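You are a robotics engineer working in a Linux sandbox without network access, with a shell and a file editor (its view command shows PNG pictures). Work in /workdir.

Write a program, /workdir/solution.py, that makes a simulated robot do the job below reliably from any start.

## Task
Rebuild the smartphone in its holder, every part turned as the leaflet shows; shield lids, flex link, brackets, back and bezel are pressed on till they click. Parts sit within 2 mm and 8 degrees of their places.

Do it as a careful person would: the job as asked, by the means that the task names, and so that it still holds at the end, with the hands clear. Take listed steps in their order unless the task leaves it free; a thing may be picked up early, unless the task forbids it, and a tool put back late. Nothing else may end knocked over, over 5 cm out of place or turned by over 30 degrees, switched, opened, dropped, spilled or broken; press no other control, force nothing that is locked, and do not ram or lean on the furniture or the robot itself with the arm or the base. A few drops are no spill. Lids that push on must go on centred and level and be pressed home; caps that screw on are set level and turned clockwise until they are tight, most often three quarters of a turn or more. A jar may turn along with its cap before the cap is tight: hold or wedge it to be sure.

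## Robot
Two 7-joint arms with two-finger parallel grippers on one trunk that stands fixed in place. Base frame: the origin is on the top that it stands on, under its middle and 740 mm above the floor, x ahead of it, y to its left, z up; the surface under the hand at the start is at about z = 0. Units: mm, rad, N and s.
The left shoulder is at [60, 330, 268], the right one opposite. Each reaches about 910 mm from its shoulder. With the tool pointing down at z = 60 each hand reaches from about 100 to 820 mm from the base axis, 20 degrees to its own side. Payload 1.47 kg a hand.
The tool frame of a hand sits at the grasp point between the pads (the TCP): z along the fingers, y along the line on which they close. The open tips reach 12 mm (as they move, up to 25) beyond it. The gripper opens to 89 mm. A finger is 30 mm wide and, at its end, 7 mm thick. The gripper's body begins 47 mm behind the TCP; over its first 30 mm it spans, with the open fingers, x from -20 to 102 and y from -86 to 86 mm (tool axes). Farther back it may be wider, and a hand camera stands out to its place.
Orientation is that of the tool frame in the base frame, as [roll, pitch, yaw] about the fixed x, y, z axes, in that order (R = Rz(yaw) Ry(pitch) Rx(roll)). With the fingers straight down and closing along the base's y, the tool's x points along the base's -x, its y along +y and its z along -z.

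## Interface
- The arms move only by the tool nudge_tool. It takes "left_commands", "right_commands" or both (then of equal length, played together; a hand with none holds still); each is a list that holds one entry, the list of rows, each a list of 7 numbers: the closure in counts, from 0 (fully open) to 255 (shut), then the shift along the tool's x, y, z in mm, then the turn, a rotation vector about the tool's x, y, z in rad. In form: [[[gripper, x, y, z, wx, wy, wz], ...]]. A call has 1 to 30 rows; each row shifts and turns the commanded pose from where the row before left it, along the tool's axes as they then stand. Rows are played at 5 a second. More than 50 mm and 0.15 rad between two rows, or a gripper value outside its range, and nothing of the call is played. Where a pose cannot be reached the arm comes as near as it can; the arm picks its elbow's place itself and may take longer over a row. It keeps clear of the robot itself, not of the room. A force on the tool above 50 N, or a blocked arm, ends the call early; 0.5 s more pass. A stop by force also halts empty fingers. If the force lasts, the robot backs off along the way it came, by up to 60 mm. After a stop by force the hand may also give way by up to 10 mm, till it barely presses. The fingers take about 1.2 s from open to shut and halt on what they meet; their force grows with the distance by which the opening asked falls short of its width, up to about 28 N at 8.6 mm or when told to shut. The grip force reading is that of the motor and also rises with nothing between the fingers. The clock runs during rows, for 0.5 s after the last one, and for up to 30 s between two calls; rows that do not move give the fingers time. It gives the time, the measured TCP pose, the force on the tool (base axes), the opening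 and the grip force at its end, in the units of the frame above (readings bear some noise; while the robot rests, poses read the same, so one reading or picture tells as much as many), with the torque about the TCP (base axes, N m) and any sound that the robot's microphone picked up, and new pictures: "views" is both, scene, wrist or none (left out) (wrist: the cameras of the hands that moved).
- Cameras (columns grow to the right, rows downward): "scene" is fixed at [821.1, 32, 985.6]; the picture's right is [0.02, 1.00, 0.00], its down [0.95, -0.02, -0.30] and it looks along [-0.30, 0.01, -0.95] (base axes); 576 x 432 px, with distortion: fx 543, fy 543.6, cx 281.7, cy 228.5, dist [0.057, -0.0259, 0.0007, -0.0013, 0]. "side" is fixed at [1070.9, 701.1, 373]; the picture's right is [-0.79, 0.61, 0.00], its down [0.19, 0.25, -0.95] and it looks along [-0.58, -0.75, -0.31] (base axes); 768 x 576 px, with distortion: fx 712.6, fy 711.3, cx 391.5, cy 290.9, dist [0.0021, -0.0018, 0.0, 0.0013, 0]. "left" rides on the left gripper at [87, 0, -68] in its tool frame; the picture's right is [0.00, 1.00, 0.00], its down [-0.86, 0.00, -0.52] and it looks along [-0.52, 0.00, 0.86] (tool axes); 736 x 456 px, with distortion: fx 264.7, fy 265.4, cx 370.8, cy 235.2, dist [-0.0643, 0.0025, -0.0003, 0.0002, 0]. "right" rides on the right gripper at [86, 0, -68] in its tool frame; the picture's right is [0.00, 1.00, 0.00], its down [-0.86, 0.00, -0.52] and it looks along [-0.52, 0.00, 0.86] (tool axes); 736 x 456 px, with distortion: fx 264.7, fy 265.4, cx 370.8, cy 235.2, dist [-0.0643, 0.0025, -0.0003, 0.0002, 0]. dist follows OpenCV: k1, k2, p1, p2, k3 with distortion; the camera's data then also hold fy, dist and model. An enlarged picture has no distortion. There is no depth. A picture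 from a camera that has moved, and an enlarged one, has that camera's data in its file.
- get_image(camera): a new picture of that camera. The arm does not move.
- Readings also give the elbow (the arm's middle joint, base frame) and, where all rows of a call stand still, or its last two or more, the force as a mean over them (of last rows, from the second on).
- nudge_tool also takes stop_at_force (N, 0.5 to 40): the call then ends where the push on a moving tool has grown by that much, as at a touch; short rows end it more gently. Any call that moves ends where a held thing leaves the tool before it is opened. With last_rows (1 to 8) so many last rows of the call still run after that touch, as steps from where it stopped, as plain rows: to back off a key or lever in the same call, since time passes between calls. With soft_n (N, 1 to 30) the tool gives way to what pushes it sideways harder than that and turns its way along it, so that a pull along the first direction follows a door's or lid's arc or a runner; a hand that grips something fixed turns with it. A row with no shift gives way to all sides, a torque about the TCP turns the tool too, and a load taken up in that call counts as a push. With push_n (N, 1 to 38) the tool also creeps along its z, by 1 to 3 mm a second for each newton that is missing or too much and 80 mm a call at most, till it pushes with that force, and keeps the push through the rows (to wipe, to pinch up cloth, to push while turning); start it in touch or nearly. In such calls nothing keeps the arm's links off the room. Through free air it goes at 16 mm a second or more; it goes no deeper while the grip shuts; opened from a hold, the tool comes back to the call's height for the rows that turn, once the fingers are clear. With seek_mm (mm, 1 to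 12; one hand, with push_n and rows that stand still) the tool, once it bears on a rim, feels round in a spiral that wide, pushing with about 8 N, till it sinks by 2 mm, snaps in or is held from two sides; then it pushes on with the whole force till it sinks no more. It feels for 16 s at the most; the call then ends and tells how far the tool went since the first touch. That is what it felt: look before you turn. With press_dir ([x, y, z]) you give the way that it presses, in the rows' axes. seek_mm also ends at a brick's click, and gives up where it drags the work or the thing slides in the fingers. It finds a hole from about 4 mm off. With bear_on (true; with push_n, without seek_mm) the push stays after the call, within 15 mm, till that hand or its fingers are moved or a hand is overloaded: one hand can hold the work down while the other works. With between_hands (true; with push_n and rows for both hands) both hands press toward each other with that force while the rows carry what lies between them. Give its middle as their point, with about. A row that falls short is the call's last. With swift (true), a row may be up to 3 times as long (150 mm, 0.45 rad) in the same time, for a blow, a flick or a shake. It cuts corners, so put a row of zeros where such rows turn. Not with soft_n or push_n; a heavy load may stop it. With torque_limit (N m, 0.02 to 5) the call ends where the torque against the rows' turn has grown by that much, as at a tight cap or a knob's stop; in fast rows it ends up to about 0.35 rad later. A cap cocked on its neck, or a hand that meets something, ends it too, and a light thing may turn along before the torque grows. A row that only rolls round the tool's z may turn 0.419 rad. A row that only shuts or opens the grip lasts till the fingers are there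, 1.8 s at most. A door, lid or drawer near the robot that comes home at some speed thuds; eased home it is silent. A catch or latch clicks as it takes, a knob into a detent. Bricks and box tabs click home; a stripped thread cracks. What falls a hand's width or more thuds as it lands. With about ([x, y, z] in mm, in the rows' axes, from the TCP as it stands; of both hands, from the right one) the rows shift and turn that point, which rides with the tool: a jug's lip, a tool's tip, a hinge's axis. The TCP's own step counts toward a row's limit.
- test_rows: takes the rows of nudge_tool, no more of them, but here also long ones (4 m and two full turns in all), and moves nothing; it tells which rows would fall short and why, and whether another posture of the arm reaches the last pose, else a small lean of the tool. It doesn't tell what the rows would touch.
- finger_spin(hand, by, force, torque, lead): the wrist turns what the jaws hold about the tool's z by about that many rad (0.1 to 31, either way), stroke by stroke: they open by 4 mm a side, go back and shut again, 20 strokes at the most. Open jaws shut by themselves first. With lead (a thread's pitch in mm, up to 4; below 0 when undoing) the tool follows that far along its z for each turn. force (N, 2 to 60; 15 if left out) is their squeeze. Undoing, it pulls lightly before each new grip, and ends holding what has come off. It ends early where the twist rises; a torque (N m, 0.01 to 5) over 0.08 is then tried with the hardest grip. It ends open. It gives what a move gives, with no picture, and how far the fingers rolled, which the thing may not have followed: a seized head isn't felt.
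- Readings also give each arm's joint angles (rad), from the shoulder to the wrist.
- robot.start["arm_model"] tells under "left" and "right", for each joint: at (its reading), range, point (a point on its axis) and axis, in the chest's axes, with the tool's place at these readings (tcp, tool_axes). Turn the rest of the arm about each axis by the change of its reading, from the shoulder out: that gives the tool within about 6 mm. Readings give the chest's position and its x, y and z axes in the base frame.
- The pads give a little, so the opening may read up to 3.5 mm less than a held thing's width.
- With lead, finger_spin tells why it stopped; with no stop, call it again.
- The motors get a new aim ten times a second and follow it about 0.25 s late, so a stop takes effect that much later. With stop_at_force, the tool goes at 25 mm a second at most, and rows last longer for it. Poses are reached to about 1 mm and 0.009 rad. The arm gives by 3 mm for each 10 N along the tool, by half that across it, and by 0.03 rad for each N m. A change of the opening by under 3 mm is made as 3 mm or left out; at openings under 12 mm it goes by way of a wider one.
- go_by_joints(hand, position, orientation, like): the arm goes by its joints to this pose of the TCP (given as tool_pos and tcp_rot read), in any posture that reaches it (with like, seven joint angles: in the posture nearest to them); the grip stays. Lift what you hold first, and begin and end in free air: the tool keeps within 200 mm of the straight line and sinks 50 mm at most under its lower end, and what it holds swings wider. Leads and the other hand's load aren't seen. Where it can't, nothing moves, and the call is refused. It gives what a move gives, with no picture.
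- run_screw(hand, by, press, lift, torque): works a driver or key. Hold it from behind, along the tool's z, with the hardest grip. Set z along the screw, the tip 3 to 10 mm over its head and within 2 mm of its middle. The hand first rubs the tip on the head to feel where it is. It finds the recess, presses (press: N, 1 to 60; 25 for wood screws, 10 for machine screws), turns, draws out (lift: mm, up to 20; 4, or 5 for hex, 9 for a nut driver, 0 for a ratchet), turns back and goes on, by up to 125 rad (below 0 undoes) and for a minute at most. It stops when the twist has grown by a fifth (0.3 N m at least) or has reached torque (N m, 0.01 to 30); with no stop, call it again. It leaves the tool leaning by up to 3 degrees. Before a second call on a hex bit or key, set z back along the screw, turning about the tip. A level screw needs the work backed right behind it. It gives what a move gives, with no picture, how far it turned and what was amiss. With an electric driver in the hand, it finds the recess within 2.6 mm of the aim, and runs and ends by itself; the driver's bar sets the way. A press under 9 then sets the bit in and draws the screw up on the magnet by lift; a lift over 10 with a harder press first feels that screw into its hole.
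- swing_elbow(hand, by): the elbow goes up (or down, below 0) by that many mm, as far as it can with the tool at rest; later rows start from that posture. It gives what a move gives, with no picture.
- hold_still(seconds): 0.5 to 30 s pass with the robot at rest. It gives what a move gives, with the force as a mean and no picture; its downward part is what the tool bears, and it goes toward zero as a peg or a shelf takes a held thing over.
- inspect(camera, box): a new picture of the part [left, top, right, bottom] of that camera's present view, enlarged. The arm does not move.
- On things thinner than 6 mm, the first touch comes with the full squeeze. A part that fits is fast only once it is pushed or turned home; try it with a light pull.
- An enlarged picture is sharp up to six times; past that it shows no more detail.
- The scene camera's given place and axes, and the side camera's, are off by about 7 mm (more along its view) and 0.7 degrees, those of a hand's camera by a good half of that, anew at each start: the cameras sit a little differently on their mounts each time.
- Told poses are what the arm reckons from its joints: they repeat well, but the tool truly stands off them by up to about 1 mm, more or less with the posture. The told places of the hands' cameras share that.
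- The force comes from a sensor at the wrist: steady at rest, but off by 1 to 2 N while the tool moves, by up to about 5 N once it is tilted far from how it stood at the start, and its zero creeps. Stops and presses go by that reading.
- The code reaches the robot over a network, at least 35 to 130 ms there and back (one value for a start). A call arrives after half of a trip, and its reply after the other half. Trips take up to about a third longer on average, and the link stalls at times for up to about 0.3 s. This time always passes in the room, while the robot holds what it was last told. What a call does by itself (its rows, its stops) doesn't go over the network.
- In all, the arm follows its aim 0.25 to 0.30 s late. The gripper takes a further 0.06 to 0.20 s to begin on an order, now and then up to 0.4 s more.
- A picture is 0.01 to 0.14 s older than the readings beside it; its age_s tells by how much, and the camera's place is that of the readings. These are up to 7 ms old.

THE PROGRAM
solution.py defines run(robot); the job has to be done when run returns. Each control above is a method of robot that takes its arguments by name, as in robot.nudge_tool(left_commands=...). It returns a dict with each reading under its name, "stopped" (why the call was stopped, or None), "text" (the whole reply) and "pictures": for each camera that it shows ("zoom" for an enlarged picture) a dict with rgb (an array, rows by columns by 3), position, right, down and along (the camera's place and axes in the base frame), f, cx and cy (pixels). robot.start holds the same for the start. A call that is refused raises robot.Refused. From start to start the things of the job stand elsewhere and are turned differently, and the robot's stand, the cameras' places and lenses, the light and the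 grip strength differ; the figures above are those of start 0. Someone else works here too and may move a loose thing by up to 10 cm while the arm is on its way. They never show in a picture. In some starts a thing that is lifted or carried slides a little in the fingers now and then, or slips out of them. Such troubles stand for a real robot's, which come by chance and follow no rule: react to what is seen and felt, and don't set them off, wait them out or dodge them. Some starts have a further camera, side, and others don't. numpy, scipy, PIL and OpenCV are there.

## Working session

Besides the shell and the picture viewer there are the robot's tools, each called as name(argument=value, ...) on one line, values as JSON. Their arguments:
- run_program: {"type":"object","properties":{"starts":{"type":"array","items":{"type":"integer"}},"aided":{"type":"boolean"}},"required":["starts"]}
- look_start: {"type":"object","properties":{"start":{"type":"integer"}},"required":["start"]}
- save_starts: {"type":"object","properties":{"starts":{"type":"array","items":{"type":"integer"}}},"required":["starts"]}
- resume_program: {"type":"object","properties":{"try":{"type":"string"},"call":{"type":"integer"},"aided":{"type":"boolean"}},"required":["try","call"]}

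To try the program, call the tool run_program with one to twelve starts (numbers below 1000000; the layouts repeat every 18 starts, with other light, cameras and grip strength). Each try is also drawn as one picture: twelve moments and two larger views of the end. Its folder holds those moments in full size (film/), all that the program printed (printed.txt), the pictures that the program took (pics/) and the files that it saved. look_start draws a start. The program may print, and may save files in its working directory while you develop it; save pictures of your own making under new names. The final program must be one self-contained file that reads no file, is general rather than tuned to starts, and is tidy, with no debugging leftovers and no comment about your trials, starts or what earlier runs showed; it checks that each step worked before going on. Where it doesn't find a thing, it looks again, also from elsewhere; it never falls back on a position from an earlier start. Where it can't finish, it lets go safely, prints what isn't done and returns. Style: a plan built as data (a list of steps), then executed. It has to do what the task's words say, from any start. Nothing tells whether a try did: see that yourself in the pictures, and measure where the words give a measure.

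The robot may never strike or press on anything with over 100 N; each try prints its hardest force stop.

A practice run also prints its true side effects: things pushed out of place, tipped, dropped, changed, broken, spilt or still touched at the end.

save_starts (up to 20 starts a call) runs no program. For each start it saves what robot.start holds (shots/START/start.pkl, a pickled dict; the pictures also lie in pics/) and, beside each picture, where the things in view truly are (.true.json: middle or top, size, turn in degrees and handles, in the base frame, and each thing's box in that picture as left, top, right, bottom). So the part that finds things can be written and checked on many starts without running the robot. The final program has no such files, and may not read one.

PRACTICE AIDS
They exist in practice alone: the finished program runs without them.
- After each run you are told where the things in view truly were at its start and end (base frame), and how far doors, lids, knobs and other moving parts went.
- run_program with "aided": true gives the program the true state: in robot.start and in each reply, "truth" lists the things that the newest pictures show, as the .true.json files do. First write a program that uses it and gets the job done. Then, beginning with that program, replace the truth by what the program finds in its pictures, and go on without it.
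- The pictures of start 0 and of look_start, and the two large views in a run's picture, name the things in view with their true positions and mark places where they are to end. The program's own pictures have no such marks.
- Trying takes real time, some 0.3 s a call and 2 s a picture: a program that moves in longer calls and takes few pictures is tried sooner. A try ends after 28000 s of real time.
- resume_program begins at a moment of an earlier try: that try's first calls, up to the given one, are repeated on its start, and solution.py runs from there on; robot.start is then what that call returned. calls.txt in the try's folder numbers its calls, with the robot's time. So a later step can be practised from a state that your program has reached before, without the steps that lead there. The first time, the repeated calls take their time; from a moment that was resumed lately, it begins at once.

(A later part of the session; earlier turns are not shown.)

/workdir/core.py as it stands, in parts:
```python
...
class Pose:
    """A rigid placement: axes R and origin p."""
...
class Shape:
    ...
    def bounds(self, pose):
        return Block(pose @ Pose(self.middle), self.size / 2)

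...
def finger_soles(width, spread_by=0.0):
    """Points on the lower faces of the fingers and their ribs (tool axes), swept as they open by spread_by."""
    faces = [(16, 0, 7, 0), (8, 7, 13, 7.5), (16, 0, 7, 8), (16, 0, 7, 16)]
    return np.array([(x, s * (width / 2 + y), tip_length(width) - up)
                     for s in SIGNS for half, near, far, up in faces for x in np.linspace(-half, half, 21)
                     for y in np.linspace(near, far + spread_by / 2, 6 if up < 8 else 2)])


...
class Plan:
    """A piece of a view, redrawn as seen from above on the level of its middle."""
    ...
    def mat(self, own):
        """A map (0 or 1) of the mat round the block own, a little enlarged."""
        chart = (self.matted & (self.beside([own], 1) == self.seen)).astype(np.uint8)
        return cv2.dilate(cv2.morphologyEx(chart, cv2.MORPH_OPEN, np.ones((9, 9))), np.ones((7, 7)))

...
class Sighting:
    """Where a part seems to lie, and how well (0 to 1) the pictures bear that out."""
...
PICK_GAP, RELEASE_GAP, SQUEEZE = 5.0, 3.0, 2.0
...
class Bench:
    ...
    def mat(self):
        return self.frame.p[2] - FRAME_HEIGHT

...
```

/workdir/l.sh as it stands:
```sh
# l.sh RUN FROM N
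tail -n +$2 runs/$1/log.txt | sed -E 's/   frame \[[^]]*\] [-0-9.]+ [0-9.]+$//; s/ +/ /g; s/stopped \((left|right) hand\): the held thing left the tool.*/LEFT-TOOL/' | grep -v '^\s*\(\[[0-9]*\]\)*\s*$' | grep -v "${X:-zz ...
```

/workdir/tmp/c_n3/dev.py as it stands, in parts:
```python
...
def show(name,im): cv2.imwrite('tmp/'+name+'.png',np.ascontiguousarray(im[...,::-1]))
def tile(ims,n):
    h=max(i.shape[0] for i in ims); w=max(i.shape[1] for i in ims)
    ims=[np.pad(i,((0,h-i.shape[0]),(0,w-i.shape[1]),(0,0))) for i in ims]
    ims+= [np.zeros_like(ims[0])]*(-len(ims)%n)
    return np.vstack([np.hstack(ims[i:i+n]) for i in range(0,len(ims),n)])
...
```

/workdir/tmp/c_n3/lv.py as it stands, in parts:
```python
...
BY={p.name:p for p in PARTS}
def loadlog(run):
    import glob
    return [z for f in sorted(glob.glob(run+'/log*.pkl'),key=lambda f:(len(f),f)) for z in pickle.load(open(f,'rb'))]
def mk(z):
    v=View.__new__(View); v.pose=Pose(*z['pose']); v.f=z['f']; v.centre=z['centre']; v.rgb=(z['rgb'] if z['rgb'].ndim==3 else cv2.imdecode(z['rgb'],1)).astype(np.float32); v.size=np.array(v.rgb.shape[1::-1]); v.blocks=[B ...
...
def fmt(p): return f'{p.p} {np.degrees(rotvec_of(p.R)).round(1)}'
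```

```bash
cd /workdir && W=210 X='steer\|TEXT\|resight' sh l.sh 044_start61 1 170
```

```text
== wide camera 368.5
[0]survey 100.20163595658258 8 [('ringer', ([386., 13.]), (0.98)), ('antenna', ([467., -3.]), (0.98)), ('headphone', ([687., 182.]), (0.49))]
[5] truth [328.0, 93.0, 3.0] tilt 180 yaw -24.0
[6] close wide camera [329.51 93.3 6.18] []
[7] close wide camera [329.51 93.3 6.18] [('wide came', ([328.65, 92.53, 4.29]), 177, (0.62), (0.0))]
 choose left costs [3.34] 0.62 w 12.0 tool [ -8.95 0.93 -21.73] [ 3.9 3.5 -179.9] seat False lift 0.0 0.0 tips True
[8][9] refit [ 0.49 0.42 -0. ] 0.97
 touch True 3.54 [-0.6 0.9 2.9]
 depth error -0.03
 shut 10.5 0.0 [0.3 0.2 2.5]
SETBACK the fingers lost it
== wide camera 423.0
[10] truth [330.0, 94.0, 3.0] tilt 180 yaw -26.0
[11][12] close wide camera [328.65 92.53 4.29] [('wide came', ([329.71, 93.64, 3.44]), 177, (0.65), (0.05))]
 choose left costs [4.07] 0.61 w 12.0 tool [ -0.87 -9.3 -21.06] [ -0.3 3. -89.9] seat False lift 0.0 0.0 tips True
[13][14] refit [-0.04 0.34 0. ] 0.89
 touch True 4.4 [-0.6 0.9 3. ]
 above wanted 1.42
SETBACK the fingers met something
== wide camera 449.7
[15][16][17] close wide camera [329.71 93.64 3.44] [('wide came', ([329.57, 93.23, 3.94]), 175, (0.62), (0.1))]
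 choose left costs [8.11, 7.87] DRAG [335.45 92.63 32.12] [180. -0. 0.] [7.07 7.07 0. ]
[18] shoved [4.35 4.67 1.2 ] -1.4 [0.3 0.5 0.3] stopped in row 5 (left hand): the force on the tool changed by as much as was asked; the commanded pose now lies on the row's line, as far along as the tool got
== wide camera 501.7
[19] truth [331.0, 95.0, 3.0] tilt 180 yaw -26.0
[20] close wide camera [334.09 97.76 3.94] []
[21] close wide camera [334.09 97.76 3.94] [('wide came', ([330.75, 94.56, 3.7 ]), 176, (0.59), (0.35))]
[22]comb [334.09 97.76 4.17] [(([331., 95., 7.]), 123, (0.85), (0.35)), (([331., 94., 6.]), 141, (0.85), (0.35)), (([332., 94., 7.]), 138, (0.83), (0.35)), (([331., 94., 5.]), 161, (0.8), (0.35)), (([330., 95.,
[23][24] close wide camera [330.52 94.71 6.71] []
[25] close wide camera [330.52 94.71 6.71] [('wide came', ([330.9 , 94.35, 4.05]), 177, (0.64), (0.35))]
[26]comb [334.09 97.76 4.17] [(([331., 94., 7.]), 124, (0.83), (0.35)), (([331., 94., 6.]), 126, (0.83), (0.35)), (([331., 95., 7.]), 132, (0.77), (0.35)), (([331., 94., 5.]), 180, (0.66), (0.35)), (([331., 95.
[27][28] close wide camera [330.77 94.29 6.82] []
[29] close wide camera [330.77 94.29 6.82] [('wide came', ([330.83, 94.29, 4.24]), 180, (0.6), (0.35))]
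[30]survey 97.76007495617728 9 [('antenna', ([467., -3.]), (1.0)), ('ringer', ([385., 13.]), (0.98)), ('headphone', ([686., 182.]), (0.5))]
[36]comb [485.03 100.2 4.17] [(([427., 120., 35.]), 76, (0.32), (0.0)), (([427., 120., 35.]), 76, (0.31), (0.0))]
[37]survey 110 9 [('antenna', ([467., -3.]), (1.0)), ('ringer', ([385., 13.]), (0.98)), ('headphone', ([686., 182.]), (0.48))]
[42][43] close wide camera [728.98 38.55 7.62] []
[44] close wide camera [728.98 38.55 7.62] [('wide came', ([730.8 , 44.27, 21.1 ]), 124, (0.05), (0.0))]
[45][46] close wide camera [729.32 25.61 7.57] []
[47] close wide camera [729.32 25.61 7.57] [('wide came', ([730.02, 32.11, 5.07]), 133, (0.05), (0.0))]
[48][49] close wide camera [729.58 141.03 7.49] []
[50] close wide camera [729.58 141.03 7.49] [('wide came', ([731.49, 145.34, 8. ]), 135, (0.13), (0.0))]
[51]survey -110 22 [('antenna', ([467., -3.]), (1.0)), ('fingerpri', ([ 408., -133.]), (0.98)), ('main came', ([624., -47.]), (0.96)), ('small shi', ([611., -90.]), (0.94)), ('large shi', ([611., -30.]), (0.92)
[57][58] close wide camera [ 723.99 -124.26 8.56] []
[59] close wide camera [ 723.99 -124.26 8.56] [('wide came', ([ 717.76, -124.78, 21.46]), 180, (0.15), (0.0))]
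[60][61] close wide camera [730.3 -18.97 8.56] []
[62] close wide camera [730.3 -18.97 8.56] [('wide came', ([718.46, -17.28, 12.4 ]), 120, (0.18), (0.0))]
[63][64] close wide camera [ 730.33 -133.25 8.87] []
[65] close wide camera [ 730.33 -133.25 8.87] [('wide came', ([ 718.51, -145.21, 5.24]), 138, (0.11), (0.0))]
[66]survey 330 36 [('silver br', ([465., 240.]), (0.86)), ('back', ([455., 421.]), (0.85)), ('black bra', ([400., 240.]), (0.84)), ('bezel', ([596., 432.]), (0.83)), ('vibration', ([357., 357.]), (0.83)), ('cha
[72][73] close wide camera [519.51 310.66 5.25] [('flex link', ([480.33, 309.98, 14.67]), 0, (0.75), (0.0))]
[74] close wide camera [519.51 310.66 5.25] [('flex link', ([480.32, 310.04, 14.61]), 0, (0.91), (0.0))]
[75][76] close wide camera [722.57 307.9 8.02] []
[77] close wide camera [722.57 307.9 8.02] [('wide came', ([721.51, 303.7 , 10.64]), 75, (0.17), (0.0))]
[78][79] close wide camera [729.28 298.87 7.82] []
[80] close wide camera [729.28 298.87 7.82] [('wide came', ([728.83, 295.24, 21.9 ]), 111, (0.13), (0.0))]
[81]survey -330 41 []
[85][86] close wide camera [ 729.24 -290.93 8.41] []
[87] close wide camera [ 729.24 -290.93 8.41] [('wide came', ([ 717.36, -276.37, 4.17]), 116, (0.08), (0.0))]
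[88][89] close wide camera [ 729.17 -277.98 8.56] []
[90] close wide camera [ 729.17 -277.98 8.56] [('wide came', ([ 730.86, -257.17, 17.12]), 84, (0.17), (0.0))]
[91][92] close wide camera [ 730.12 -405.9 8.46] []
[93] close wide camera [ 730.12 -405.9 8.46] [('wide came', ([ 737.01, -403.61, 11.5 ]), 136, (0.13), (0.0))]
[94]comb [334.09 97.76 4.17] [(([331., 95., 6.]), 141, (0.85), (0.03)), (([332., 95., 7.]), 138, (0.84), (0.03)), (([331., 95., 7.]), 123, (0.84), (0.03)), (([330., 95., 6.]), 180, (0.76), (0.03)), (([330., 95.
[95][96] close wide camera [331.34 94.59 6.43] []
[97] close wide camera [331.34 94.59 6.43] [('wide came', ([330.74, 94.59, 3.43]), 176, (0.68), (0.03))]
 choose left costs [6.09, 9.37] 0.59 w 12.0 tool [ -0.68 -8.61 -21.5 ] [ 1.3 3.9 -89.9] seat False lift 0.0 0.0 tips True
[98][99] refit [-0.16 0.35 -0. ] 0.99
 touch True 4.63 [-0.5 1.1 2.5]
 above wanted 1.36
SETBACK the fingers met something
== wide camera 902.4
[100][101][102] close wide camera [330.74 94.59 3.43] [('wide came', ([330.93, 94.57, 3.58]), 180, (0.61), (0.045))]
 choose left costs [11.87, 12.32] 0.5 w 12.0 tool [ -0.04 -11.49 -20.88] [ -0. 0.1 -90. ] seat False lift 0.0 0.0 tips True
[103][104] refit [0.11 0.39 0. ] 0.77
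 touch True 3.97 [-0.2 0.9 2.4]
 depth error -1.39
 shut 10.1 0.0 [1.5 0.3 3.3]
SETBACK the fingers lost it
== wide camera 957.2
[105][106][107] close wide camera [330.93 94.57 3.58] [('wide came', ([329.67, 94.29, 3.25]), 176, (0.54), (0.06))]
 choose left costs [12.48, 12.03] DRAG [329.85 87.15 31.3 ] [ 127.3 -127.3 -0. ] [ -0. -30. 0.]
[108] shoved [ 0.45 -29.45 0.8 ] -0.98 [0.7 1.5 3.2] None
== wide camera 1015.9
[109][110] close wide camera [329.67 64.29 3.25] []
[111] close wide camera [329.67 64.29 3.25] [('wide came', ([330.03, 64.43, 3.84]), 175, (0.59), (0.0))]
 choose left costs [9.14, 8.33] DRAG [331.4 57.73 32.05] [ 127.3 -127.3 -0. ] [ -0. -10. 0.]
[112] shoved [-0.4 -9.93 1.1 ] -1.32 [1. 1.2 2.3] None
== wide camera 1069.3
[113] truth [329.0, 55.0, 3.0] tilt 180 yaw -25.0
[114] close wide camera [330.03 54.43 3.84] []
[115] close wide camera [330.03 54.43 3.84] [('wide came', ([329.28, 54.2 , 4.36]), 180, (0.56), (0.0))]
 choose left costs [4.93, 11.25] 0.5 w 12.0 tool [ 11.48 -0.02 -20.39] [-0.1 0.1 0. ] seat False lift 0.0 0.0 tips True
[116][117] refit [ 0.77 0.32 -0. ] 0.93
 touch True 3.1 [-0.3 0.7 2.4]
 depth error -1.01
 shut 10.5 0.1 [ 0.2 -0.5 2.5]
SETBACK the fingers lost it
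== wide camera 1122.0
[118] truth [331.0, 56.0, 3.0] tilt 180 yaw -29.0
[119][120] close wide camera [329.28 54.2 4.36] [('wide came', ([330.99, 55.54, 4.58]), 176, (0.56), (0.015))]
 choose left costs [5.88, 9.78] 0.61 w 12.0 tool [ 0.83 11.57 -19.71] [ 1.5 -4.7 89.9] seat False lift 0.0 0.0 tips True
[121][122] refit [0.09 1.45 0. ] 0.74
 touch True 3.29 [0.1 1.3 2. ]
 depth error -0.51
 shut 3.9 4.5 [1. 0.2 6.5]
SETBACK the fingers lost it
== wide camera 1177.8
[123] truth [329.0, 56.0, 3.0] tilt 180 yaw -30.0
[124][125] close wide camera [330.99 55.54 4.58] [('wide came', ([329.32, 56.16, 3.57]), 177, (0.56), (0.03))]
 choose left costs [10.02, 11.97] 0.58 w 12.0 tool [ -8.87 0.59 -20.89] [ 4.4 2.3 -179.9] seat False lift 0.0 0.0 tips True
[126][127] refit [ 0.26 0.19 -0. ] 1.0
 touch True 4.21 [-0.6 1.4 2.4]
 depth error -1.65
 shut 9.4 0.0 [0.5 1.3 4.9]
SETBACK the fingers lost it
== wide camera 1233.3
[128] truth [330.0, 55.0, 3.0] tilt 180 yaw -31.0
[129][130] close wide camera [329.32 56.16 3.57] [('wide came', ([329.69, 55.39, 3.34]), 176, (0.6), (0.045))]
 choose left costs [14.49, 12.67] DRAG [329.49 55.31 31.43] [ 127.3 -127.3 -0. ] [ -0. -30. 0.]
[131] shoved [ 0.41 -29.91 0.91] -1.0 [0.6 1.4 2.9] None
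== wide camera 1289.8
[132][133] close wide camera [329.69 25.39 3.34] []
[134] close wide camera [329.69 25.39 3.34] [('wide came', ([329.32, 26.08, 2.88]), 176, (0.56), (0.0))]
 choose left costs [10.13, 9.53] DRAG [329.43 18.91 30.93] [ 127.3 -127.3 -0. ] [ -0. -10. 0.]
[135] shoved [ 0.17 -10.21 0.81] -0.41 [-0.2 1.1 3. ] None
== wide camera 1343.3
[136][137] close wide camera [329.32 16.08 2.88] []
[138] close wide camera [329.32 16.08 2.88] [('wide came', ([329.09, 15.89, 2.99]), 177, (0.56), (0.0))]
 choose left costs [2.48] 0.58 w 12.0 tool [ -0.62 -8.75 -20.95] [ 1.2 3.6 -89.9] seat False lift 0.0 0.0 tips True
[139][140] refit [-0.34 0.13 0. ] 0.95
 touch True 4.93 [0. 0.5 2.3]
 above wanted 2.21
SETBACK the fingers met something
== wide camera 1365.7
[141][142][143] close wide camera [329.09 15.89 2.99] [('wide came', ([329.06, 15.83, 3.14]), 175, (0.54), (0.015))]
 choose left costs [6.18, 12.1] 0.56 w 12.0 tool [ -9.51 0.48 -21.39] [ 7.6 1.9 -179.8] seat False lift 0.0 0.0 tips True
[144][145] refit [ 0.22 0.17 -0. ] 1.0
 touch True 4.92 [-0.3 0.8 2.3]
 depth error -2.1
 shut 3.9 4.5 [ 0.4 -0.5 6.3]
SETBACK the fingers lost it
== wide camera 1417.3
[146] truth [330.0, 17.0, 3.0] tilt 180 yaw -31.0
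[147][148] close wide camera [329.06 15.83 3.14] [('wide came', ([329.51, 17.13, 2.87]), 176, (0.5), (0.03))]
 choose left costs [10.23, 14.22] 4.88 w 12.0 tool [ 3.86 8.89 -18.99] [ 0.6 4.8 -120.6] seat False lift 0.0 0.0 tips False
[149][150] refit [ 0.17 -0.24 0. ] 0.97
 touch True 1.14 [-0.2 1. 2.3]
 depth error -0.48
 shut 16.4 18.0 [ 0.5 0.4 -0.2]
 aside 8.02 [ 420.12 -194.8 31.46] [159.3 -83.9 0. ] [-0. -0. 0.]
 down True [ 0.18 0.1 -1.16] [0.2 0.8 2. ] [ 0.95 0.8 0.02 1.46 -0.02 0.88 0.02]
== wide camera 1484.0
[151][152] close wide camera [ 425.23 -201.92 6.95] []
[153] close wide camera [ 425.23 -201.92 6.95] [('wide came', ([ 425.48, -202.23, 7.73]), 178, (0.88), 0.0)]
 choose right costs [0.52] 0.52 w 12.0 tool [-10.81 0.12 -20.14] [ 3.2 -0.5 180. ] seat False lift 0.0 0.0 tips True
[154][155] refit [-0.05 -0.17 0. ] 0.95
 touch True 0.7 [-0.7 -1.2 2.9]
 depth error -0.16
 shut 12.1 16.0 [ 0.3 -0.6 0.1]
 aside 3.07 [ 495.64 -246.14 28.51] [-77.6 -85.9 -56. ] [ 10.42 -97.44 0. ]
 false touch 9.3 1.1
 false touch 8.3 -0.4
 false touch 7.3 0.7
 down True [0.26 0.24 2.09] [-0.9 0.5 6.8] [-0.81 0.82 0.56 2.03 0.77 1.15 -2.56]
 swept None
== wide camera 1542.8
[156] truth [500.0, -290.0, 7.0] tilt 0 yaw 95.0
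comb [ 499.52 -274.76 5.04] [(([ 500., -291., 6.]), 15, (0.87), 0.0), (([ 501., -290., 9.]), 2, (0.86), 0.0), (([ 501., -290., 8.]), 0, (0.81), 0.0), (([ 501., -290., 8.]), 0, (0.81), 0.0), (([ 501., -290., 8.]
[157][158] close wide camera [ 500.01 -290.68 5.95] [('wide came', ([ 500.75, -290.14, 7.71]), 0, (0.97), 0.0)]
```

```bash
cd /workdir && cat lv.py | head -60; cat src/b_model.py | sed -n 1,140p
```

```text
from dv import *
import sys
BY={p.name:p for p in PARTS}
def loadlog(run):
    import glob
    return [z for f in sorted(glob.glob(run+'/log*.pkl'),key=lambda f:(len(f),f)) for z in pickle.load(open(f,'rb'))]
def mk(z):
    v=View.__new__(View); v.pose=Pose(*z['pose']); v.f=z['f']; v.centre=z['centre']; v.rgb=(z['rgb'] if z['rgb'].ndim==3 else cv2.imdecode(z['rgb'],1)).astype(np.float32); v.size=np.array(v.rgb.shape[1::-1]); v.blocks=[Block(Pose(p,R),h) for p,R,h in z.get('blocks',[])]; v.tool=Pose(*z['tool']); return v
def sheet(run,sel,n=4,fx=.6,name='a',over=True,gamma=.7):
    A=loadlog(run); ims=[]
    for i,z in enumerate(A):
        if not sel(i,z): continue
        v=mk(z); im=draw(v,BY[z['part']].shape,Pose(*z['P'])) if over and 'P' in z else v.rgb
        im=(255*(im/255)**gamma).astype(np.uint8); cv2.putText(im,f"{i} {z['tag']} {z.get('part','')}",(5,25),0,.9,(255,0,0),2); ims.append(im)
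    show(name,cv2.resize(tile(ims,n),None,fx=fx,fy=fx,interpolation=cv2.INTER_AREA))
np.set_printoptions(precision=2,suppress=True,linewidth=200)
def fmt(p): return f'{p.p} {np.degrees(rotvec_of(p.R)).round(1)}'


# ---------------------------------------------------------------- shapes and their edges

@dataclass
class Box:
    """A solid piece of a thing; bevel is the radius of its edges, corner that of its outline."""
    x: float
    y: float
    w: float
    h: float
    z0: float
    z1: float
    colour: str = None
    bevel: float = 0.0
    corner: float = 0.0
    outline: bool = True

    def placed(self, pose):
        return block(pose, (self.x - self.w / 2, self.y - self.h / 2, self.z0),
                     (self.x + self.w / 2, self.y + self.h / 2, self.z1))


@dataclass
class Mark:
    """A patch on a thing: a rectangle, or a disc of diameter w where h is None; a disc may stand proud."""
    x: float
    y: float
    w: float
    h: float
    z: float
    colour: str = None
    sides: str = "+x-x+y-y"
    proud: float = 0.0
    facing: int = 1     # -1 on the underside

    def holds(self, points, margin):
        d = np.abs(points[:, :2] - (self.x, self.y))
        if self.h is None:
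            return np.hypot(*d.T) < self.w / 2 + margin
        return np.all(d < np.array([self.w, self.h]) / 2 + margin, axis=1)


def spread(length, step):
    count = max(2, int(round(length / step)))
    return ((np.arange(count) + 0.5) / count - 0.5) * length


class Shape:
    """The edges and colours by which a thing is recognised. Its origin is the middle of its underside."""

    def __init__(self, *pieces, step=None, trust=0.4):
        """trust is how much its outline counts against the edges of its marks."""
        self.boxes = [p for p in pieces if isinstance(p, Box)]
        self.marks = [p for p in pieces if isinstance(p, Mark)]
        lo = np.min([(b.x - b.w / 2, b.y - b.h / 2, b.z0) for b in self.boxes], axis=0)
        hi = np.max([(b.x + b.w / 2, b.y + b.h / 2, b.z1) for b in self.boxes], axis=0)
        self.size, self.middle = hi - lo, (hi + lo) / 2
        self.radius = np.hypot(*self.size[:2]) / 2
        step = step or float(np.clip(self.radius / 14, 0.7, 2.0))
        rows = []
        for index, piece in enumerate(pieces):
            edges = self._box_edges if isinstance(piece, Box) else self._mark_edges
            rows += [np.hstack([*row, index]) for row in edges(piece, step)]
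        rows = np.array(rows)
        self.point, self.along, self.face_a, self.face_b = (rows[:, i:i + 3] for i in (0, 3, 6, 9))
        self.bevel, self.is_mark, self.piece = rows[:, 12], rows[:, 13] > 0, rows[:, 14].astype(int)
        self.pieces, self.trust = pieces, trust
        self.opaque = [(pieces.index(box), own) for box, own in zip(self.boxes, self.blocks(Pose()))
                       if len(self.boxes) > 1 and (box.outline or box.colour)]
        rows = np.array([np.hstack([*row, index]) for index, piece in enumerate(pieces) if piece.colour
                         for row in self._surface(piece, 1.5 * step)]).reshape(-1, 7)
        for index, mark in enumerate(pieces):
            if isinstance(mark, Mark):
                rows = rows[~(mark.holds(rows, 0.4) & (rows[:, 5] == mark.facing) & (rows[:, 6] < index))]
        self.dot, self.facing, self.owner = rows[:, :3], rows[:, 3:6], rows[:, 6].astype(int)

    @staticmethod
    def _surface(piece, step):
        if isinstance(piece, Mark):
            dots = np.array([(piece.x + x, piece.y + y, piece.z) for x in spread(piece.w - 0.8, step)
                             for y in spread((piece.h or piece.w) - 0.8, step)])
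            return [(dot, piece.facing * Z) for dot in dots[piece.holds(dots, -0.4)]]
        middle = np.array([piece.x, piece.y, (piece.z0 + piece.z1) / 2])
        size = np.array([piece.w, piece.h, piece.z1 - piece.z0])
        return [(middle + sign * size * out / 2 + a * np.roll(out, 1) + b * np.roll(out, 2), sign * out)
                for out in np.eye(3) for sign in (-1, 1)
                for a in spread(0.85 * size @ np.roll(out, 1), step) for b in spread(0.85 * size @ np.roll(out, 2), step)]

    @staticmethod
    def _box_edges(box, step):
        if not box.outline:
            return
        middle = np.array([box.x, box.y, (box.z0 + box.z1) / 2])
        half = np.array([box.w, box.h, box.z1 - box.z0]) / 2
        corner = max(box.corner, box.bevel)
        for k, (i, j) in enumerate(((1, 2), (0, 2), (0, 1))):
            radius, end = (corner, box.bevel) if k == 2 else (box.bevel, corner)
            length = 2 * (half[k] - end) - 0.6
            if length < 1.0:
                continue
            for si, sj in itertools.product((-1, 1), repeat=2):
                a, b, along = si * np.eye(3)[i], sj * np.eye(3)[j], np.eye(3)[k]
                base = middle + a * (half[i] - radius) + b * (half[j] - radius)
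                for t in spread(length, step):
                    yield base + t * along, along, a, b, radius, 0

    @staticmethod
    def _mark_edges(mark, step):
        middle = np.array([mark.x, mark.y, mark.z])
        if mark.h is None:
            for angle in spread(2 * np.pi, min(2 * step / mark.w, 1.0)):
                out = np.array([np.cos(angle), np.sin(angle), 0])
                yield middle + out * mark.w / 2, np.cross(Z, out), Z, out, 0, not mark.proud
                if mark.proud:
                    yield middle + out * mark.w / 2 - mark.proud * Z, np.cross(Z, out), -Z, out, 0, 0
            return
        for name, out, depth, length in (("+x", X, mark.w, mark.h), ("-x", -X, mark.w, mark.h),
                                         ("+y", Y, mark.h, mark.w), ("-y", -Y, mark.h, mark.w)):
            if name in mark.sides:
                for t in spread(length - min(1.0, length / 3), step):
                    yield middle + out * depth / 2 + t * np.cross(Z, out), np.cross(Z, out), mark.facing * Z, out, 0, 1

    def bounds(self, pose):
        return Block(pose @ Pose(self.middle), self.size / 2)

    def blocks(self, pose):
        return [box.placed(pose) for box in self.boxes]

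    def contour(self, pose, eye):
        """Index, place and outward direction (own axes) of the edge points that show from an eye.

        Where the shape does not lie face up, the creases between its lit and its shaded faces count too.
        """
        eye = pose.inv(eye)
        sight = unit(eye - self.point)
        a, b = np.sum(sight * self.face_a, 1), np.sum(sight * self.face_b, 1)
        contrast = np.abs((self.face_a - self.face_b) @ pose.R[2])
        crease = (np.minimum(a, b) > 0.25) & (self.bevel > 0.45) & (contrast > 0.4) & (pose.tilt > 0.2)
        shown = np.where(self.is_mark, a > 0.2, a * b < 0) | crease
```

```bash
cd /workdir && cat > tmp/matv.py <<'E'
from lv import *
A=loadlog('runs/'+sys.argv[1]); ims=[]
for i in map(int,sys.argv[2:]):
    z=A[i]; v=mk(z); part=BY[z['part']]; P=Pose(*z['P']); s=Sighting(part,P,1)
    pl=Plan(v,s.middle,part.shape.radius+60,.5); own=part.shape.bounds(P); m=pl.mat(own)
    im=np.clip(pl.image**2-10,0,255).astype(np.uint8).copy()
    cs,_=cv2.findContours(m,cv2.RETR_LIST,cv2.CHAIN_APPROX_NONE); cv2.drawContours(im,cs,-1,(0,0,255),1)
    G=Pose(*z['G'])
    for p in G(finger_soles(z['w'],PICK_GAP)):
        c=np.round((p-pl.middle)[:2]/pl.pitch+pl.count).astype(int); cv2.circle(im,tuple(map(int,c)),0,(0,255,0),1)
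    print(i,s.span,fmt(G))
    ims.append(cv2.resize(im,None,fx=1.6,fy=1.6))
show('a',tile(ims,3))
E
PYTHONPATH=$PYTHONPATH:. python tmp/matv.py 044_start61 8 13 98 116 139 144; sed -n 1,170p src/c_parts.py | grep -n "def finger_soles" ; grep -n "def finger_soles" -A14 src/*.py; grep -n "def headroom" -A10 src/*.py
```

```text
8 [0.67 8.09] [337.86  88.54  29.  ] [176.3 -36.3   0. ]
13 [-0.13  7.17] [338.71  89.23  27.6 ] [-175.4   40.4   -0. ]
98 [-0.21  7.28] [339.76  90.16  27.77] [-175.4   40.5   -0. ]
116 [0.98 7.74] [339.69  49.3   28.11] [175.7 -39.3   0. ]
139 [-0.64  6.8 ] [337.73  10.77  26.82] [173.7 -47.4  -0. ]
144 [-0.59  7.1 ] [339.03   9.96  27.02] [-173.7   47.3    0. ]
src/d_arm.py:48:def finger_soles(width, spread_by=0.0):
src/d_arm.py-49-    """Points on the lower faces of the fingers and their ribs (tool axes), swept as they open by spread_by."""
src/d_arm.py-50-    faces = [(16, 0, 7, 0), (8, 7, 13, 7.5), (16, 0, 7, 8), (16, 0, 7, 16)]
src/d_arm.py-51-    return np.array([(x, s * (width / 2 + y), tip_length(width) - up)
src/d_arm.py-52-                     for s in SIGNS for half, near, far, up in faces for x in np.linspace(-half, half, 21)
src/d_arm.py-53-                     for y in np.linspace(near, far + spread_by / 2, 6 if up < 8 else 2)])
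src/d_arm.py-54-
src/d_arm.py-55-
src/d_arm.py-56-def nearest_on(line, pose):
src/d_arm.py-57-    """The pose on a chain of rows that is nearest to the given one."""
src/d_arm.py-58-    between = [a.moved(t * (b.p - a.p), t * rotvec_of(b.R @ a.R.T))
src/d_arm.py-59-               for a, b in zip(line, line[1:]) for t in np.linspace(0, 1, 41)]
src/d_arm.py-60-    return min(between, key=lambda q: np.linalg.norm(q.p - pose.p) + 30 * np.linalg.norm(q.R - pose.R))
src/d_arm.py-61-
src/d_arm.py-62-
src/a_geom.py:98:    def headroom(self, points, margin):
src/a_geom.py-99-        """How far the points can sink before one that is within margin of the box's outline meets its top."""
src/a_geom.py-100-        local = flat(*self.pose.p, self.pose.yaw).inv
src/a_geom.py-101-        half = np.abs(local.R @ self.pose.R) @ self.half
src/a_geom.py-102-        q = local(points)
src/a_geom.py-103-        return np.min(q[np.all(np.abs(q[:, :2]) < half[:2] + margin, axis=1), 2], initial=np.inf) - half[2]
src/a_geom.py-104-
src/a_geom.py-105-
src/a_geom.py:106:def headroom(points, blocks, margin):
src/a_geom.py-107-    middle = points.mean(0)
src/a_geom.py-108-    radius = np.linalg.norm(points - middle, axis=1).max() + 2 * margin
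src/a_geom.py-109-    return min((b.headroom(points, margin) for b in blocks
src/a_geom.py-110-                if np.hypot(*(b.pose.p - middle)[:2]) < radius + np.linalg.norm(b.half)), default=np.inf)
src/a_geom.py-111-
src/a_geom.py-112-
src/a_geom.py-113-def block(pose, lo, hi):
src/a_geom.py-114-    lo, hi = np.array(lo, float), np.array(hi, float)
src/a_geom.py-115-    return Block(pose @ Pose((lo + hi) / 2), np.abs(hi - lo) / 2)
src/a_geom.py-116-
```

View /workdir/tmp/a.png

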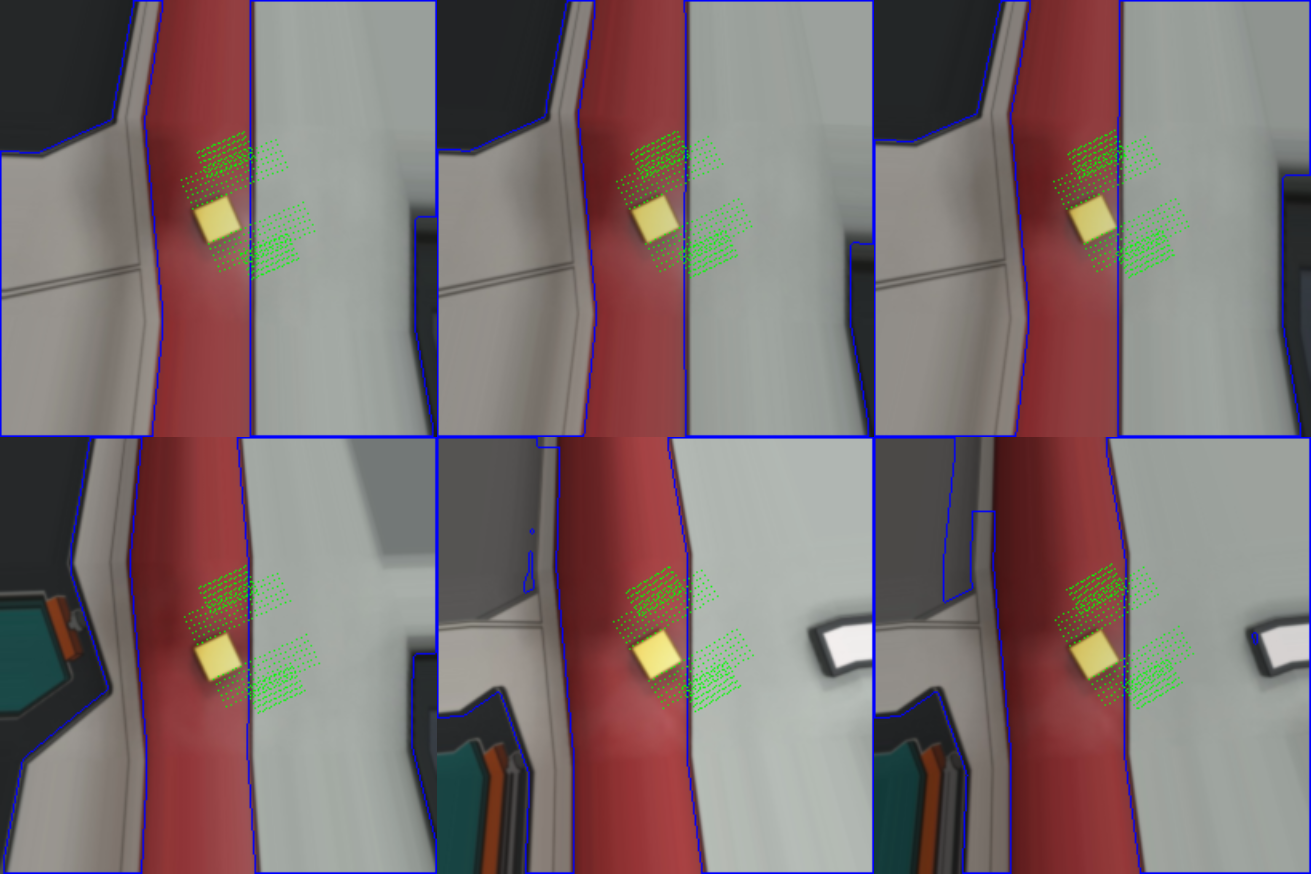

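```bash
cd /workdir && cat src/c_parts.py; sed -n 140,289p src/b_model.py
```

```text
# ---------------------------------------------------------------- the phone, as the leaflet shows it
# Places are in the frame's axes: x to the right, y to the top end, z up from the frame's face.

POCKET_DEPTH, PLAY, BOARD_TOP, GUIDE_HEIGHT = 2.2, 0.25, 3.4, 2.1
FRAME_HEIGHT, STAND_HEIGHT, MAT_THICKNESS = 26.0, 9.0, 4.2
SIGNS = (-1, 1)


@dataclass(eq=False)
class Part:
    """A part and how it goes in."""
    name: str
    shape: Shape
    seat: tuple
    turns: int = 2                  # ways round that look alike
    clicks: bool = False
    tippy: bool = False             # a finger that meets it may flip it out of its seat
    tall: bool = False              # it can be taken again from the rim of its seat
    depth: float = 3.5              # how far the finger tips reach down its sides
    rim: float = POCKET_DEPTH       # height of the walls that guide it
    sides: tuple = (0, 1, 2, 3)     # quarter turns of the hand in which it may be taken
    spots: tuple = ((0, 0),)        # where it is pressed
    bodies: list = None             # what the fingers may take
    base: "Part" = None             # the loose part that bears its guides
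    top: float = None               # height at which it is pressed
    foot: tuple = None              # what goes between the walls

    def __post_init__(self):
        self.bodies = self.bodies or self.shape.boxes[:1]
        self.foot = self.foot or (self.bodies[0].w, self.bodies[0].h)
        self.top = self.top or self.shape.size[2]

    def seats(self):
        return [flat(*self.seat, 2 * np.pi * k / self.turns) for k in range(self.turns)]

    @property
    def large(self):
        return self.shape.radius > 20

    @cached_property
    def solid(self):
        """Points on those of its edges that the fingers may squeeze."""
        shape = self.shape
        points = (shape.point + shape.bevel[:, None] * (shape.face_a + shape.face_b))[~shape.is_mark]
        gaps = np.min([body.placed(Pose()).distance(points) for body in self.bodies], axis=0)
        return points[gaps < (3 if len(self.bodies) == 1 else 0.01)]

    def corners(self):
        return np.array([(i * self.foot[0] / 2, j * self.foot[1] / 2, 0) for i in SIGNS for j in SIGNS])

    def misfit(self, pose, goal):
        """The largest sideways error of a corner of its foot."""
        return np.abs(goal.inv(pose(self.corners())) - self.corners())[:, :2].max()

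    def offset(self, pose):
        """How far a corner of its foot is from its place, given its pose in the frame's axes; height counts less."""
        errors = (seat.inv(pose(self.corners())) - self.corners() for seat in self.seats())
        return min(np.abs(error * (1, 1, 0.65)).max() for error in errors)


def guide(x, y, w, h, z, height=GUIDE_HEIGHT, colour=None):
    return Box(x, y, w, h, z, z + height, colour, outline=False)


def corner_guides(x, y, w, h, z, height=GUIDE_HEIGHT, colour=None):
    return [piece for i in SIGNS for j in SIGNS for piece in (
        guide(x + i * (w / 2 + 1), y + j * (h / 2 - 0.6), 1.4, 4.4, z, height, colour),
        guide(x + i * (w / 2 - 0.6), y + j * (h / 2 + 1), 4.4, 1.4, z, height, colour))]


def socket(y):
    return [Mark(0, y, 10.05, 2.6, BOARD_TOP + 0.1, "gold"),
            *(guide(i * 6.5, y, 1.4, 7, BOARD_TOP, colour="black") for i in SIGNS)]


def module(name, x, y, w, h, height, colour, *marks):
    shape = Shape(Box(0, 0, w, h, 0, height, colour, bevel=0.85), *marks)
    return Part(name, shape, (x, y, -POCKET_DEPTH), turns=4 if w == h else 2, tippy=True, tall=True)


def lens(diameter):
    return [Box(0, 0, 0.8 * diameter, 0.8 * diameter, 5.2, 6.75, outline=False),
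            Mark(0, 0, diameter, None, 6.75, "black", proud=1.55), Mark(0, 0, 0.48 * diameter, None, 6.8, "blue")]


def board(name, x, y, w, h, rim, colour, *pieces):
    shape = Shape(Box(0, 0, w + 2 * rim, h + 2 * rim, POCKET_DEPTH, BOARD_TOP, colour, bevel=0.3, corner=1.3),
                  Box(0, 0, w, h, 0, POCKET_DEPTH, outline=False), *pieces,
                  Mark(0, 0, w - 0.4, h - 0.4, 0.2, "silver", facing=-1))
    return Part(name, shape, (x, y, -POCKET_DEPTH), turns=1, depth=3.0, sides=(1, 3), foot=(w, h))


def lid(name, x, w, h, colour):
    shape = Shape(Box(0, 0, w, h, 0, 3, colour, bevel=0.6),
                  *(Mark(i * (w / 2 - 3), j * (h / 2 - 3), 1.2, None, 3.05) for i in SIGNS for j in SIGNS))
    return Part(name, shape, (x, 39, BOARD_TOP - POCKET_DEPTH), clicks=True, depth=3.1, base=MAIN_BOARD)


def bracket(name, y, h, colour):
    shape = Shape(Box(0, 0, 59.4, h, 4.4, 5.4, colour, bevel=0.2),
                  *(Box(i * 28.7, 0, 2, h, 0, 4.4, colour, bevel=0.2) for i in SIGNS))
    return Part(name, shape, (0, y, 0), clicks=True, tall=True, depth=3.9, sides=(1, 3),
                bodies=[Box(0, 0, 59.4, h, 0, 5.4)])


EARPIECE = module("earpiece", 20.5, 59, 12, 9, 5, "white", Mark(0, 0, 8.05, 5.05, 5.1, "black"))
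FRONT_CAMERA = module("front camera", 8, 59, 8, 10, 6, "black", Mark(0, 0, 5.05, 6.05, 6.1, "copper"))
WIDE_CAMERA = module("wide camera", -4.5, 59, 12, 12, 5.2, "gold", *lens(8.5))
MAIN_CAMERA = module("main camera", -20, 59, 14, 14, 5.2, "silver", *lens(10.6))
CHARGING_BOARD = board("charging board", 0, -57, 20, 14, 1, "blue", *socket(4),
                       Box(0, -5.5, 8.9, 6.9, BOARD_TOP, 6, "silver", bevel=0.9))
JACK = module("headphone jack", 19, -57, 9, 16, 5.7, "blue", Mark(0, 0, 3.05, 12.05, 5.8, "gold"))
RINGER = module("ringer", -20, -57, 13, 16, 5.7, "black", Mark(0, 0, 9.05, 11.05, 5.8, "silver"))
VIBRATOR = module("vibration unit", 23, -35, 10, 13, 5, "silver", Mark(0, 0, 10, 3.05, 5.1, "red", "+y-y"))
ANTENNA = module("antenna", 23, -14.5, 8, 20, 5, "purple", Mark(0, 0, 2.05, 16.05, 5.1, "gold"))
FINGERPRINT = module("fingerprint sensor", 23, 6, 11, 11, 5.4, "gold", Mark(0, 0, 8, None, 5.5, "black"))
MAIN_BOARD = board("main board", 0, 34, 50, 26, 2, "green", *socket(-10.5),
                   Mark(-13, 5, 14.05, 9.05, BOARD_TOP + 0.1, "black"),
                   Mark(14, 5, 9.05, 7.05, BOARD_TOP + 0.1, "black"),
                   *corner_guides(-13, 5, 20, 13, BOARD_TOP, colour="gold"),
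                   *corner_guides(14, 5, 15, 11, BOARD_TOP, colour="gold"))
BATTERY = Part("battery", Shape(Box(0, 0, 42, 60, 0, 5, "black", bevel=0.8), Mark(0, 26.5, 42, 7, 5.1, "gold", "-y")),
               (-6, -15, -1.8), turns=1, rim=1.8)
PLUGS = [Box(0, i * 38.25, 11, 7, 0, 3, "black", bevel=0.4) for i in SIGNS]
FLEX = Part("flex link", Shape(*PLUGS, *(Mark(0, plug.y, 9.05, 5.05, 3.1, "silver") for plug in PLUGS),
                               Box(0, 0, 9, 69.5, 2.6, 2.9, "copper")),
            (0, -14.75, BOARD_TOP - POCKET_DEPTH), clicks=True, depth=3.3, sides=(1, 3),
            spots=((0, 0), (0, 38.25), (0, -38.25)), bodies=PLUGS, foot=(11, 83.5))
SMALL_LID = lid("small shield lid", 14, 15, 11, "copper")
LARGE_LID = lid("large shield lid", -13, 20, 13, "silver")
BLACK_BRACKET = bracket("black bracket", -54, 13.7, "black")
SILVER_BRACKET = bracket("silver bracket", 23.8, 8.6, "silver")
BACK = Part("back", Shape(Box(0, 0, 64, 140, 0, 6.7, "teal", bevel=0.5, corner=2.5),
                          Mark(-20, 59, 11, None, 6.75, "black"), Mark(-4.5, 59, 8.9, None, 6.75, "black"),
                          Mark(23, 6, 9, None, 6.75), *corner_guides(-12.25, 59, 33, 17, 6.7, 1.4), trust=0.1),
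            (0, 0, 0), turns=1, clicks=True, tall=True, depth=5, top=6.7)
BEZEL = Part("bezel", Shape(Box(0, 0, 33, 17, 0, 2.6, "black", bevel=0.5, corner=3),
                            *(Mark(i * 7.75, 0, d, None, z) for i in SIGNS for d, z in ((11.1, 2.6), (7.8, 3.0)))),
             (-12.25, 59, 6.7), clicks=True, depth=3.1, rim=1.4)

LEAFLET = [
    (EARPIECE, FRONT_CAMERA, WIDE_CAMERA, MAIN_CAMERA),
    (CHARGING_BOARD, JACK, RINGER),
    (VIBRATOR, ANTENNA, FINGERPRINT),
    (MAIN_BOARD,),
    (BATTERY,),
    (SMALL_LID, LARGE_LID, FLEX),
    (BLACK_BRACKET, SILVER_BRACKET),
    (BACK,),
    (BEZEL,),
]
PARTS = [part for panel in LEAFLET for part in panel]

TRAY = Box(0, 0, 68, 144, -7, -1.5, outline=False)
FRAME = Shape(
    Box(0, 0, 64, 140, -6, 0, outline=False),
    TRAY,
    Box(0, 0, 110, 190, -26, -14, bevel=0.85, corner=6),
    *(Box(0, i * 76, 39, 12, -14, -1, outline=False) for i in SIGNS),
    Box(0, -91, 16, 18, -14, 2, outline=False),
    *(guide(i * 30, y, 1.4, 4, 0) for i in SIGNS for y in (48, -43)),
    *(guide(i * 12, j * 68, 3.2, 1.4, 0) for i in SIGNS for j in SIGNS),
    *(Mark(*p.seat[:2], p.foot[0] + 2 * PLAY, p.foot[1] + 2 * PLAY, 0) for p in PARTS if not p.clicks),
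    step=1.5)
HOLDER = Shape(*FRAME.pieces, Mark(0, 0, 68, 144, 0), step=2)

SHEET = Shape(Box(0, 0, 420, 297, 0, 0.1, outline=False), Mark(0, 0, 420, 297, 0), step=8)
SHEET_LEAN = Pose(10 * Z, turn(np.pi / 2 * Z) @ turn(1.035 * X)) @ Pose((0, 148.5, 0))
        shown = np.where(self.is_mark, a > 0.2, a * b < 0) | crease
        out = unit(np.cross(self.along, sight))
        out *= np.sign(np.sum(out * (self.face_b + self.face_a * ~self.is_mark[:, None]), 1))[:, None]
        points = self.point + self.bevel[:, None] * np.where(crease[:, None], unit(self.face_a + self.face_b), out)
        index = np.flatnonzero(shown & self._clear(points + 0.3 * (sight + out), self.piece, eye))
        return index, points[index], out[index]

    def _clear(self, points, owners, eye):
        clear = np.ones(len(points), bool)
        for index, own in self.opaque:
            clear &= ~own.crossed(points, eye, -0.1) | (owners == index)
        return clear

    def colours(self, view, pose, blocks=()):
        """For each coloured piece that shows: its colour's name, what the view has there, and the ground's cast on it."""
        eye, dots, normals = pose.inv(view.pose.p), pose(self.dot), self.facing @ pose.R.T
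        shown = (np.sum(unit(eye - self.dot) * self.facing, 1) > 0.3) & self._clear(self.dot, self.owner, eye)
        shown &= view.sees(dots, blocks)
        ground = (dots + 4 * normals) * (1, 1, 0) + dots[:, 2].min() * Z
        rgb = view.sample(view.project(dots)) / np.clip(0.55 + 0.6 * normals[:, 2:], 0.55, 1)
        cast = tint_of(view.sample(view.project(ground))) * (normals[:, 2:] < 0.5)
        return [(self.pieces[index].colour, *(each[shown & (self.owner == index)] for each in (rgb, cast)))
                for index in np.unique(self.owner[shown])]


@dataclass
class Edges:
    """Edge points of a shape and where a view shows them."""
    view: View
    trust: np.ndarray
    points: np.ndarray
    normals: np.ndarray
    found: np.ndarray
    weight: np.ndarray

    def misses(self, pose):
        return np.sum((self.view.project(pose(self.points)) - self.found) * self.normals, 1)

    def hits(self, pose):
        return self.weight * (np.abs(self.misses(pose)) < 0.8 + 0.12 * self.view.pixels_per_mm(pose.p))


def find_edges(view, shape, pose, reach, blocks=()):
    """Look across every visible edge of the shape, up to reach pixels away, for the step in colour."""
    index, points, out = shape.contour(pose, view.pose.p)
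    seen = view.sees(pose(points), blocks)
    index, points, out = index[seen], points[seen], out[seen]
    pixels = view.project(pose(points))
    if not len(index):
        return Edges(view, np.zeros(0), points, pixels, pixels, np.zeros(0))
    along = unit(view.project(pose(points + 0.1 * shape.along[index])) - pixels)
    normals = along[:, ::-1] * (1, -1)
    normals *= np.sign(np.sum((view.project(pose(points + out)) - pixels) * normals, 1))[:, None]
    t = np.arange(-np.ceil(reach) - 1.5, np.ceil(reach) + 1.6, 0.5)
    line = pixels[:, None] + normals[:, None] * t[:, None]
    profile = sum(view.sample(line + k * along[:, None]) for k in (-2, -1, 0, 1, 2)) / 5
    slope = np.linalg.norm(profile[:, 3:] - profile[:, :-3], axis=2)
    t = (t[3:] + t[:-3]) / 2
    left, peak, right = slope[:, :-2], slope[:, 1:-1], slope[:, 2:]
    merit = np.where((peak >= left) & (peak >= right), np.sqrt(peak) * np.exp(-0.5 * (t[1:-1] / reach) ** 2), 0)
    row, k = np.arange(len(index)), merit.argmax(1)
    left, peak, right = left[row, k], peak[row, k], right[row, k]
    shift = t[1:-1][k] + 0.5 * np.clip(0.5 * (left - right) / np.minimum(left - 2 * peak + right, -1e-6), -1, 1)
    weight = np.clip((peak - 3) / 9, 0, 1) * (merit[row, k] > 0)
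    trust = np.where(shape.is_mark[index], 1, shape.trust)
    return Edges(view, trust, points, normals, pixels + normals * shift[:, None], weight)


def solve(misses, x, weight, prior, scale, rounds=2):
    """Robust least squares: misses(x) in pixels, with prior(x) in standard deviations."""
    for _ in range(rounds):
        def both(y):
            return np.concatenate([misses(y), prior(y)])
        r = both(x)
        J = np.column_stack([(both(x + 1e-5 * e) - r) / 1e-5 for e in np.eye(len(x))])
        step, w = np.zeros(len(x)), np.ones(len(r))
        for _ in range(5):
            w[:len(weight)] = weight / (1 + ((r + J @ step)[:len(weight)] / scale) ** 2) / scale ** 2 / 4
            step = -np.linalg.solve(J.T @ (J * w[:, None]) + 1e-9 * np.eye(len(x)), J.T @ (w * r))
        x = x + step
    return x


def fit(views, shape, pose, slack=(3, 3, 3, 0.1, 0.1, 0.2), reaches=(6, 3, 2, 1.5), blocks=(), riders=()):
    """The pose at which the shape's edges match the views, and the share of them that do.

    slack tells how far (mm, rad, outer axes) the answer may stray from the given pose;
    riders are further shapes, each with its place on the first.
    """
    members = [(shape, Pose()), *riders]
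    middle = Pose(shape.middle)

    def placed(x):
        return (pose @ middle).moved(x[:3], x[3:]) @ middle.inv

    def misses(x):
        whole = placed(x)
        return np.concatenate([e.misses(whole @ place) for e, place in edges])

    x = np.zeros(6)
    for reach in reaches:
        solids = [member.blocks(placed(x) @ place) for member, place in members]
        edges = [(find_edges(view, member, placed(x) @ place, reach,
                             [*blocks, *(b for other in solids if other is not own for b in other)]), place)
                 for view in views for (member, place), own in zip(members, solids)]
        weight = np.concatenate([e.weight * e.trust for e, _ in edges])
        if len(weight) < 8:
            return pose, 0.0
        x = solve(misses, x, weight, lambda y: y / slack, reach / 3, rounds=1)
    return placed(x), float(np.concatenate([e.hits(placed(x) @ place) for e, place in edges]).mean())


def edges_shown(views, shape, pose, blocks=()):
    """The shares of the shape's edges, and of its marks alone (not a number if hidden), that the views bear out.

    Edges that run in a rare direction count for more, or any straight line would pass for a long part.
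    """
    edges = [find_edges(view, shape, pose, 1.5, blocks) for view in views]
    hits, marks = np.concatenate([e.hits(pose) for e in edges]), np.concatenate([e.trust == 1 for e in edges])
    rarity = np.concatenate([np.sum((e.normals @ e.normals.T) ** 8, 1) ** -0.4 for e in edges])
    return hits @ rarity / max(rarity.sum(), 1), hits[marks].mean() if marks.sum() > 5 else np.nan


NEUTRAL = np.array([-0.06, 0.02])
HUES = {"black": (0, 0), "silver": (0, 0), "white": (0, 0), "gold": (0.17, -0.72), "copper": (0.43, -0.62),
        "red": (0.9, 0), "purple": (0.2, 0.42), "blue": (-0.28, 0.4), "teal": (-0.8, 0), "green": (-0.4, -0.16)}


def tint_of(rgb):
    return np.log((rgb[:, ::2] + 8) / (rgb[:, 1:2] + 8)) - NEUTRAL


def likeness(name, rgb, cast=None):
    """How well (0 to 1) colours suit their name; glare may wash a colour out, and it may mirror some of a cast."""
    hue, light = np.array(HUES[name]), rgb.max(1)
    tint = tint_of(rgb)[None] - (0 if cast is None else np.multiply.outer((0, 0.2, 0.4, 0.65), cast))
    faintest = np.interp(light, (190, 245), (0.5 if hue @ hue > 0.3 else 0.65, 0))
    strength = np.clip(tint @ hue / (hue @ hue + 1e-9), faintest, 1.8)
    errors = np.linalg.norm(tint - strength[..., None] * hue, axis=2) / (0.16 + 0.1 * strength * np.linalg.norm(hue))
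    suits = np.exp(-0.5 * errors.min(0) ** 2)
    if name == "black":
        return suits * np.interp(rgb[:, 1], (120, 190), (1, 0))
    return suits * (1 if hue.any() else np.interp(light, (50, 100), (0, 1)))


def colour_score(views, shape, pose, blocks=()):
    """How well the views show the shape's colours in their places; small pieces count for more than their size."""
    pieces = [likeness(*piece) for view in views for piece in shape.colours(view, pose, blocks)]
    weights = np.sqrt([len(piece) for piece in pieces])
    return float(weights @ [piece.mean() for piece in pieces] / weights.sum()) if pieces else 0.0
```

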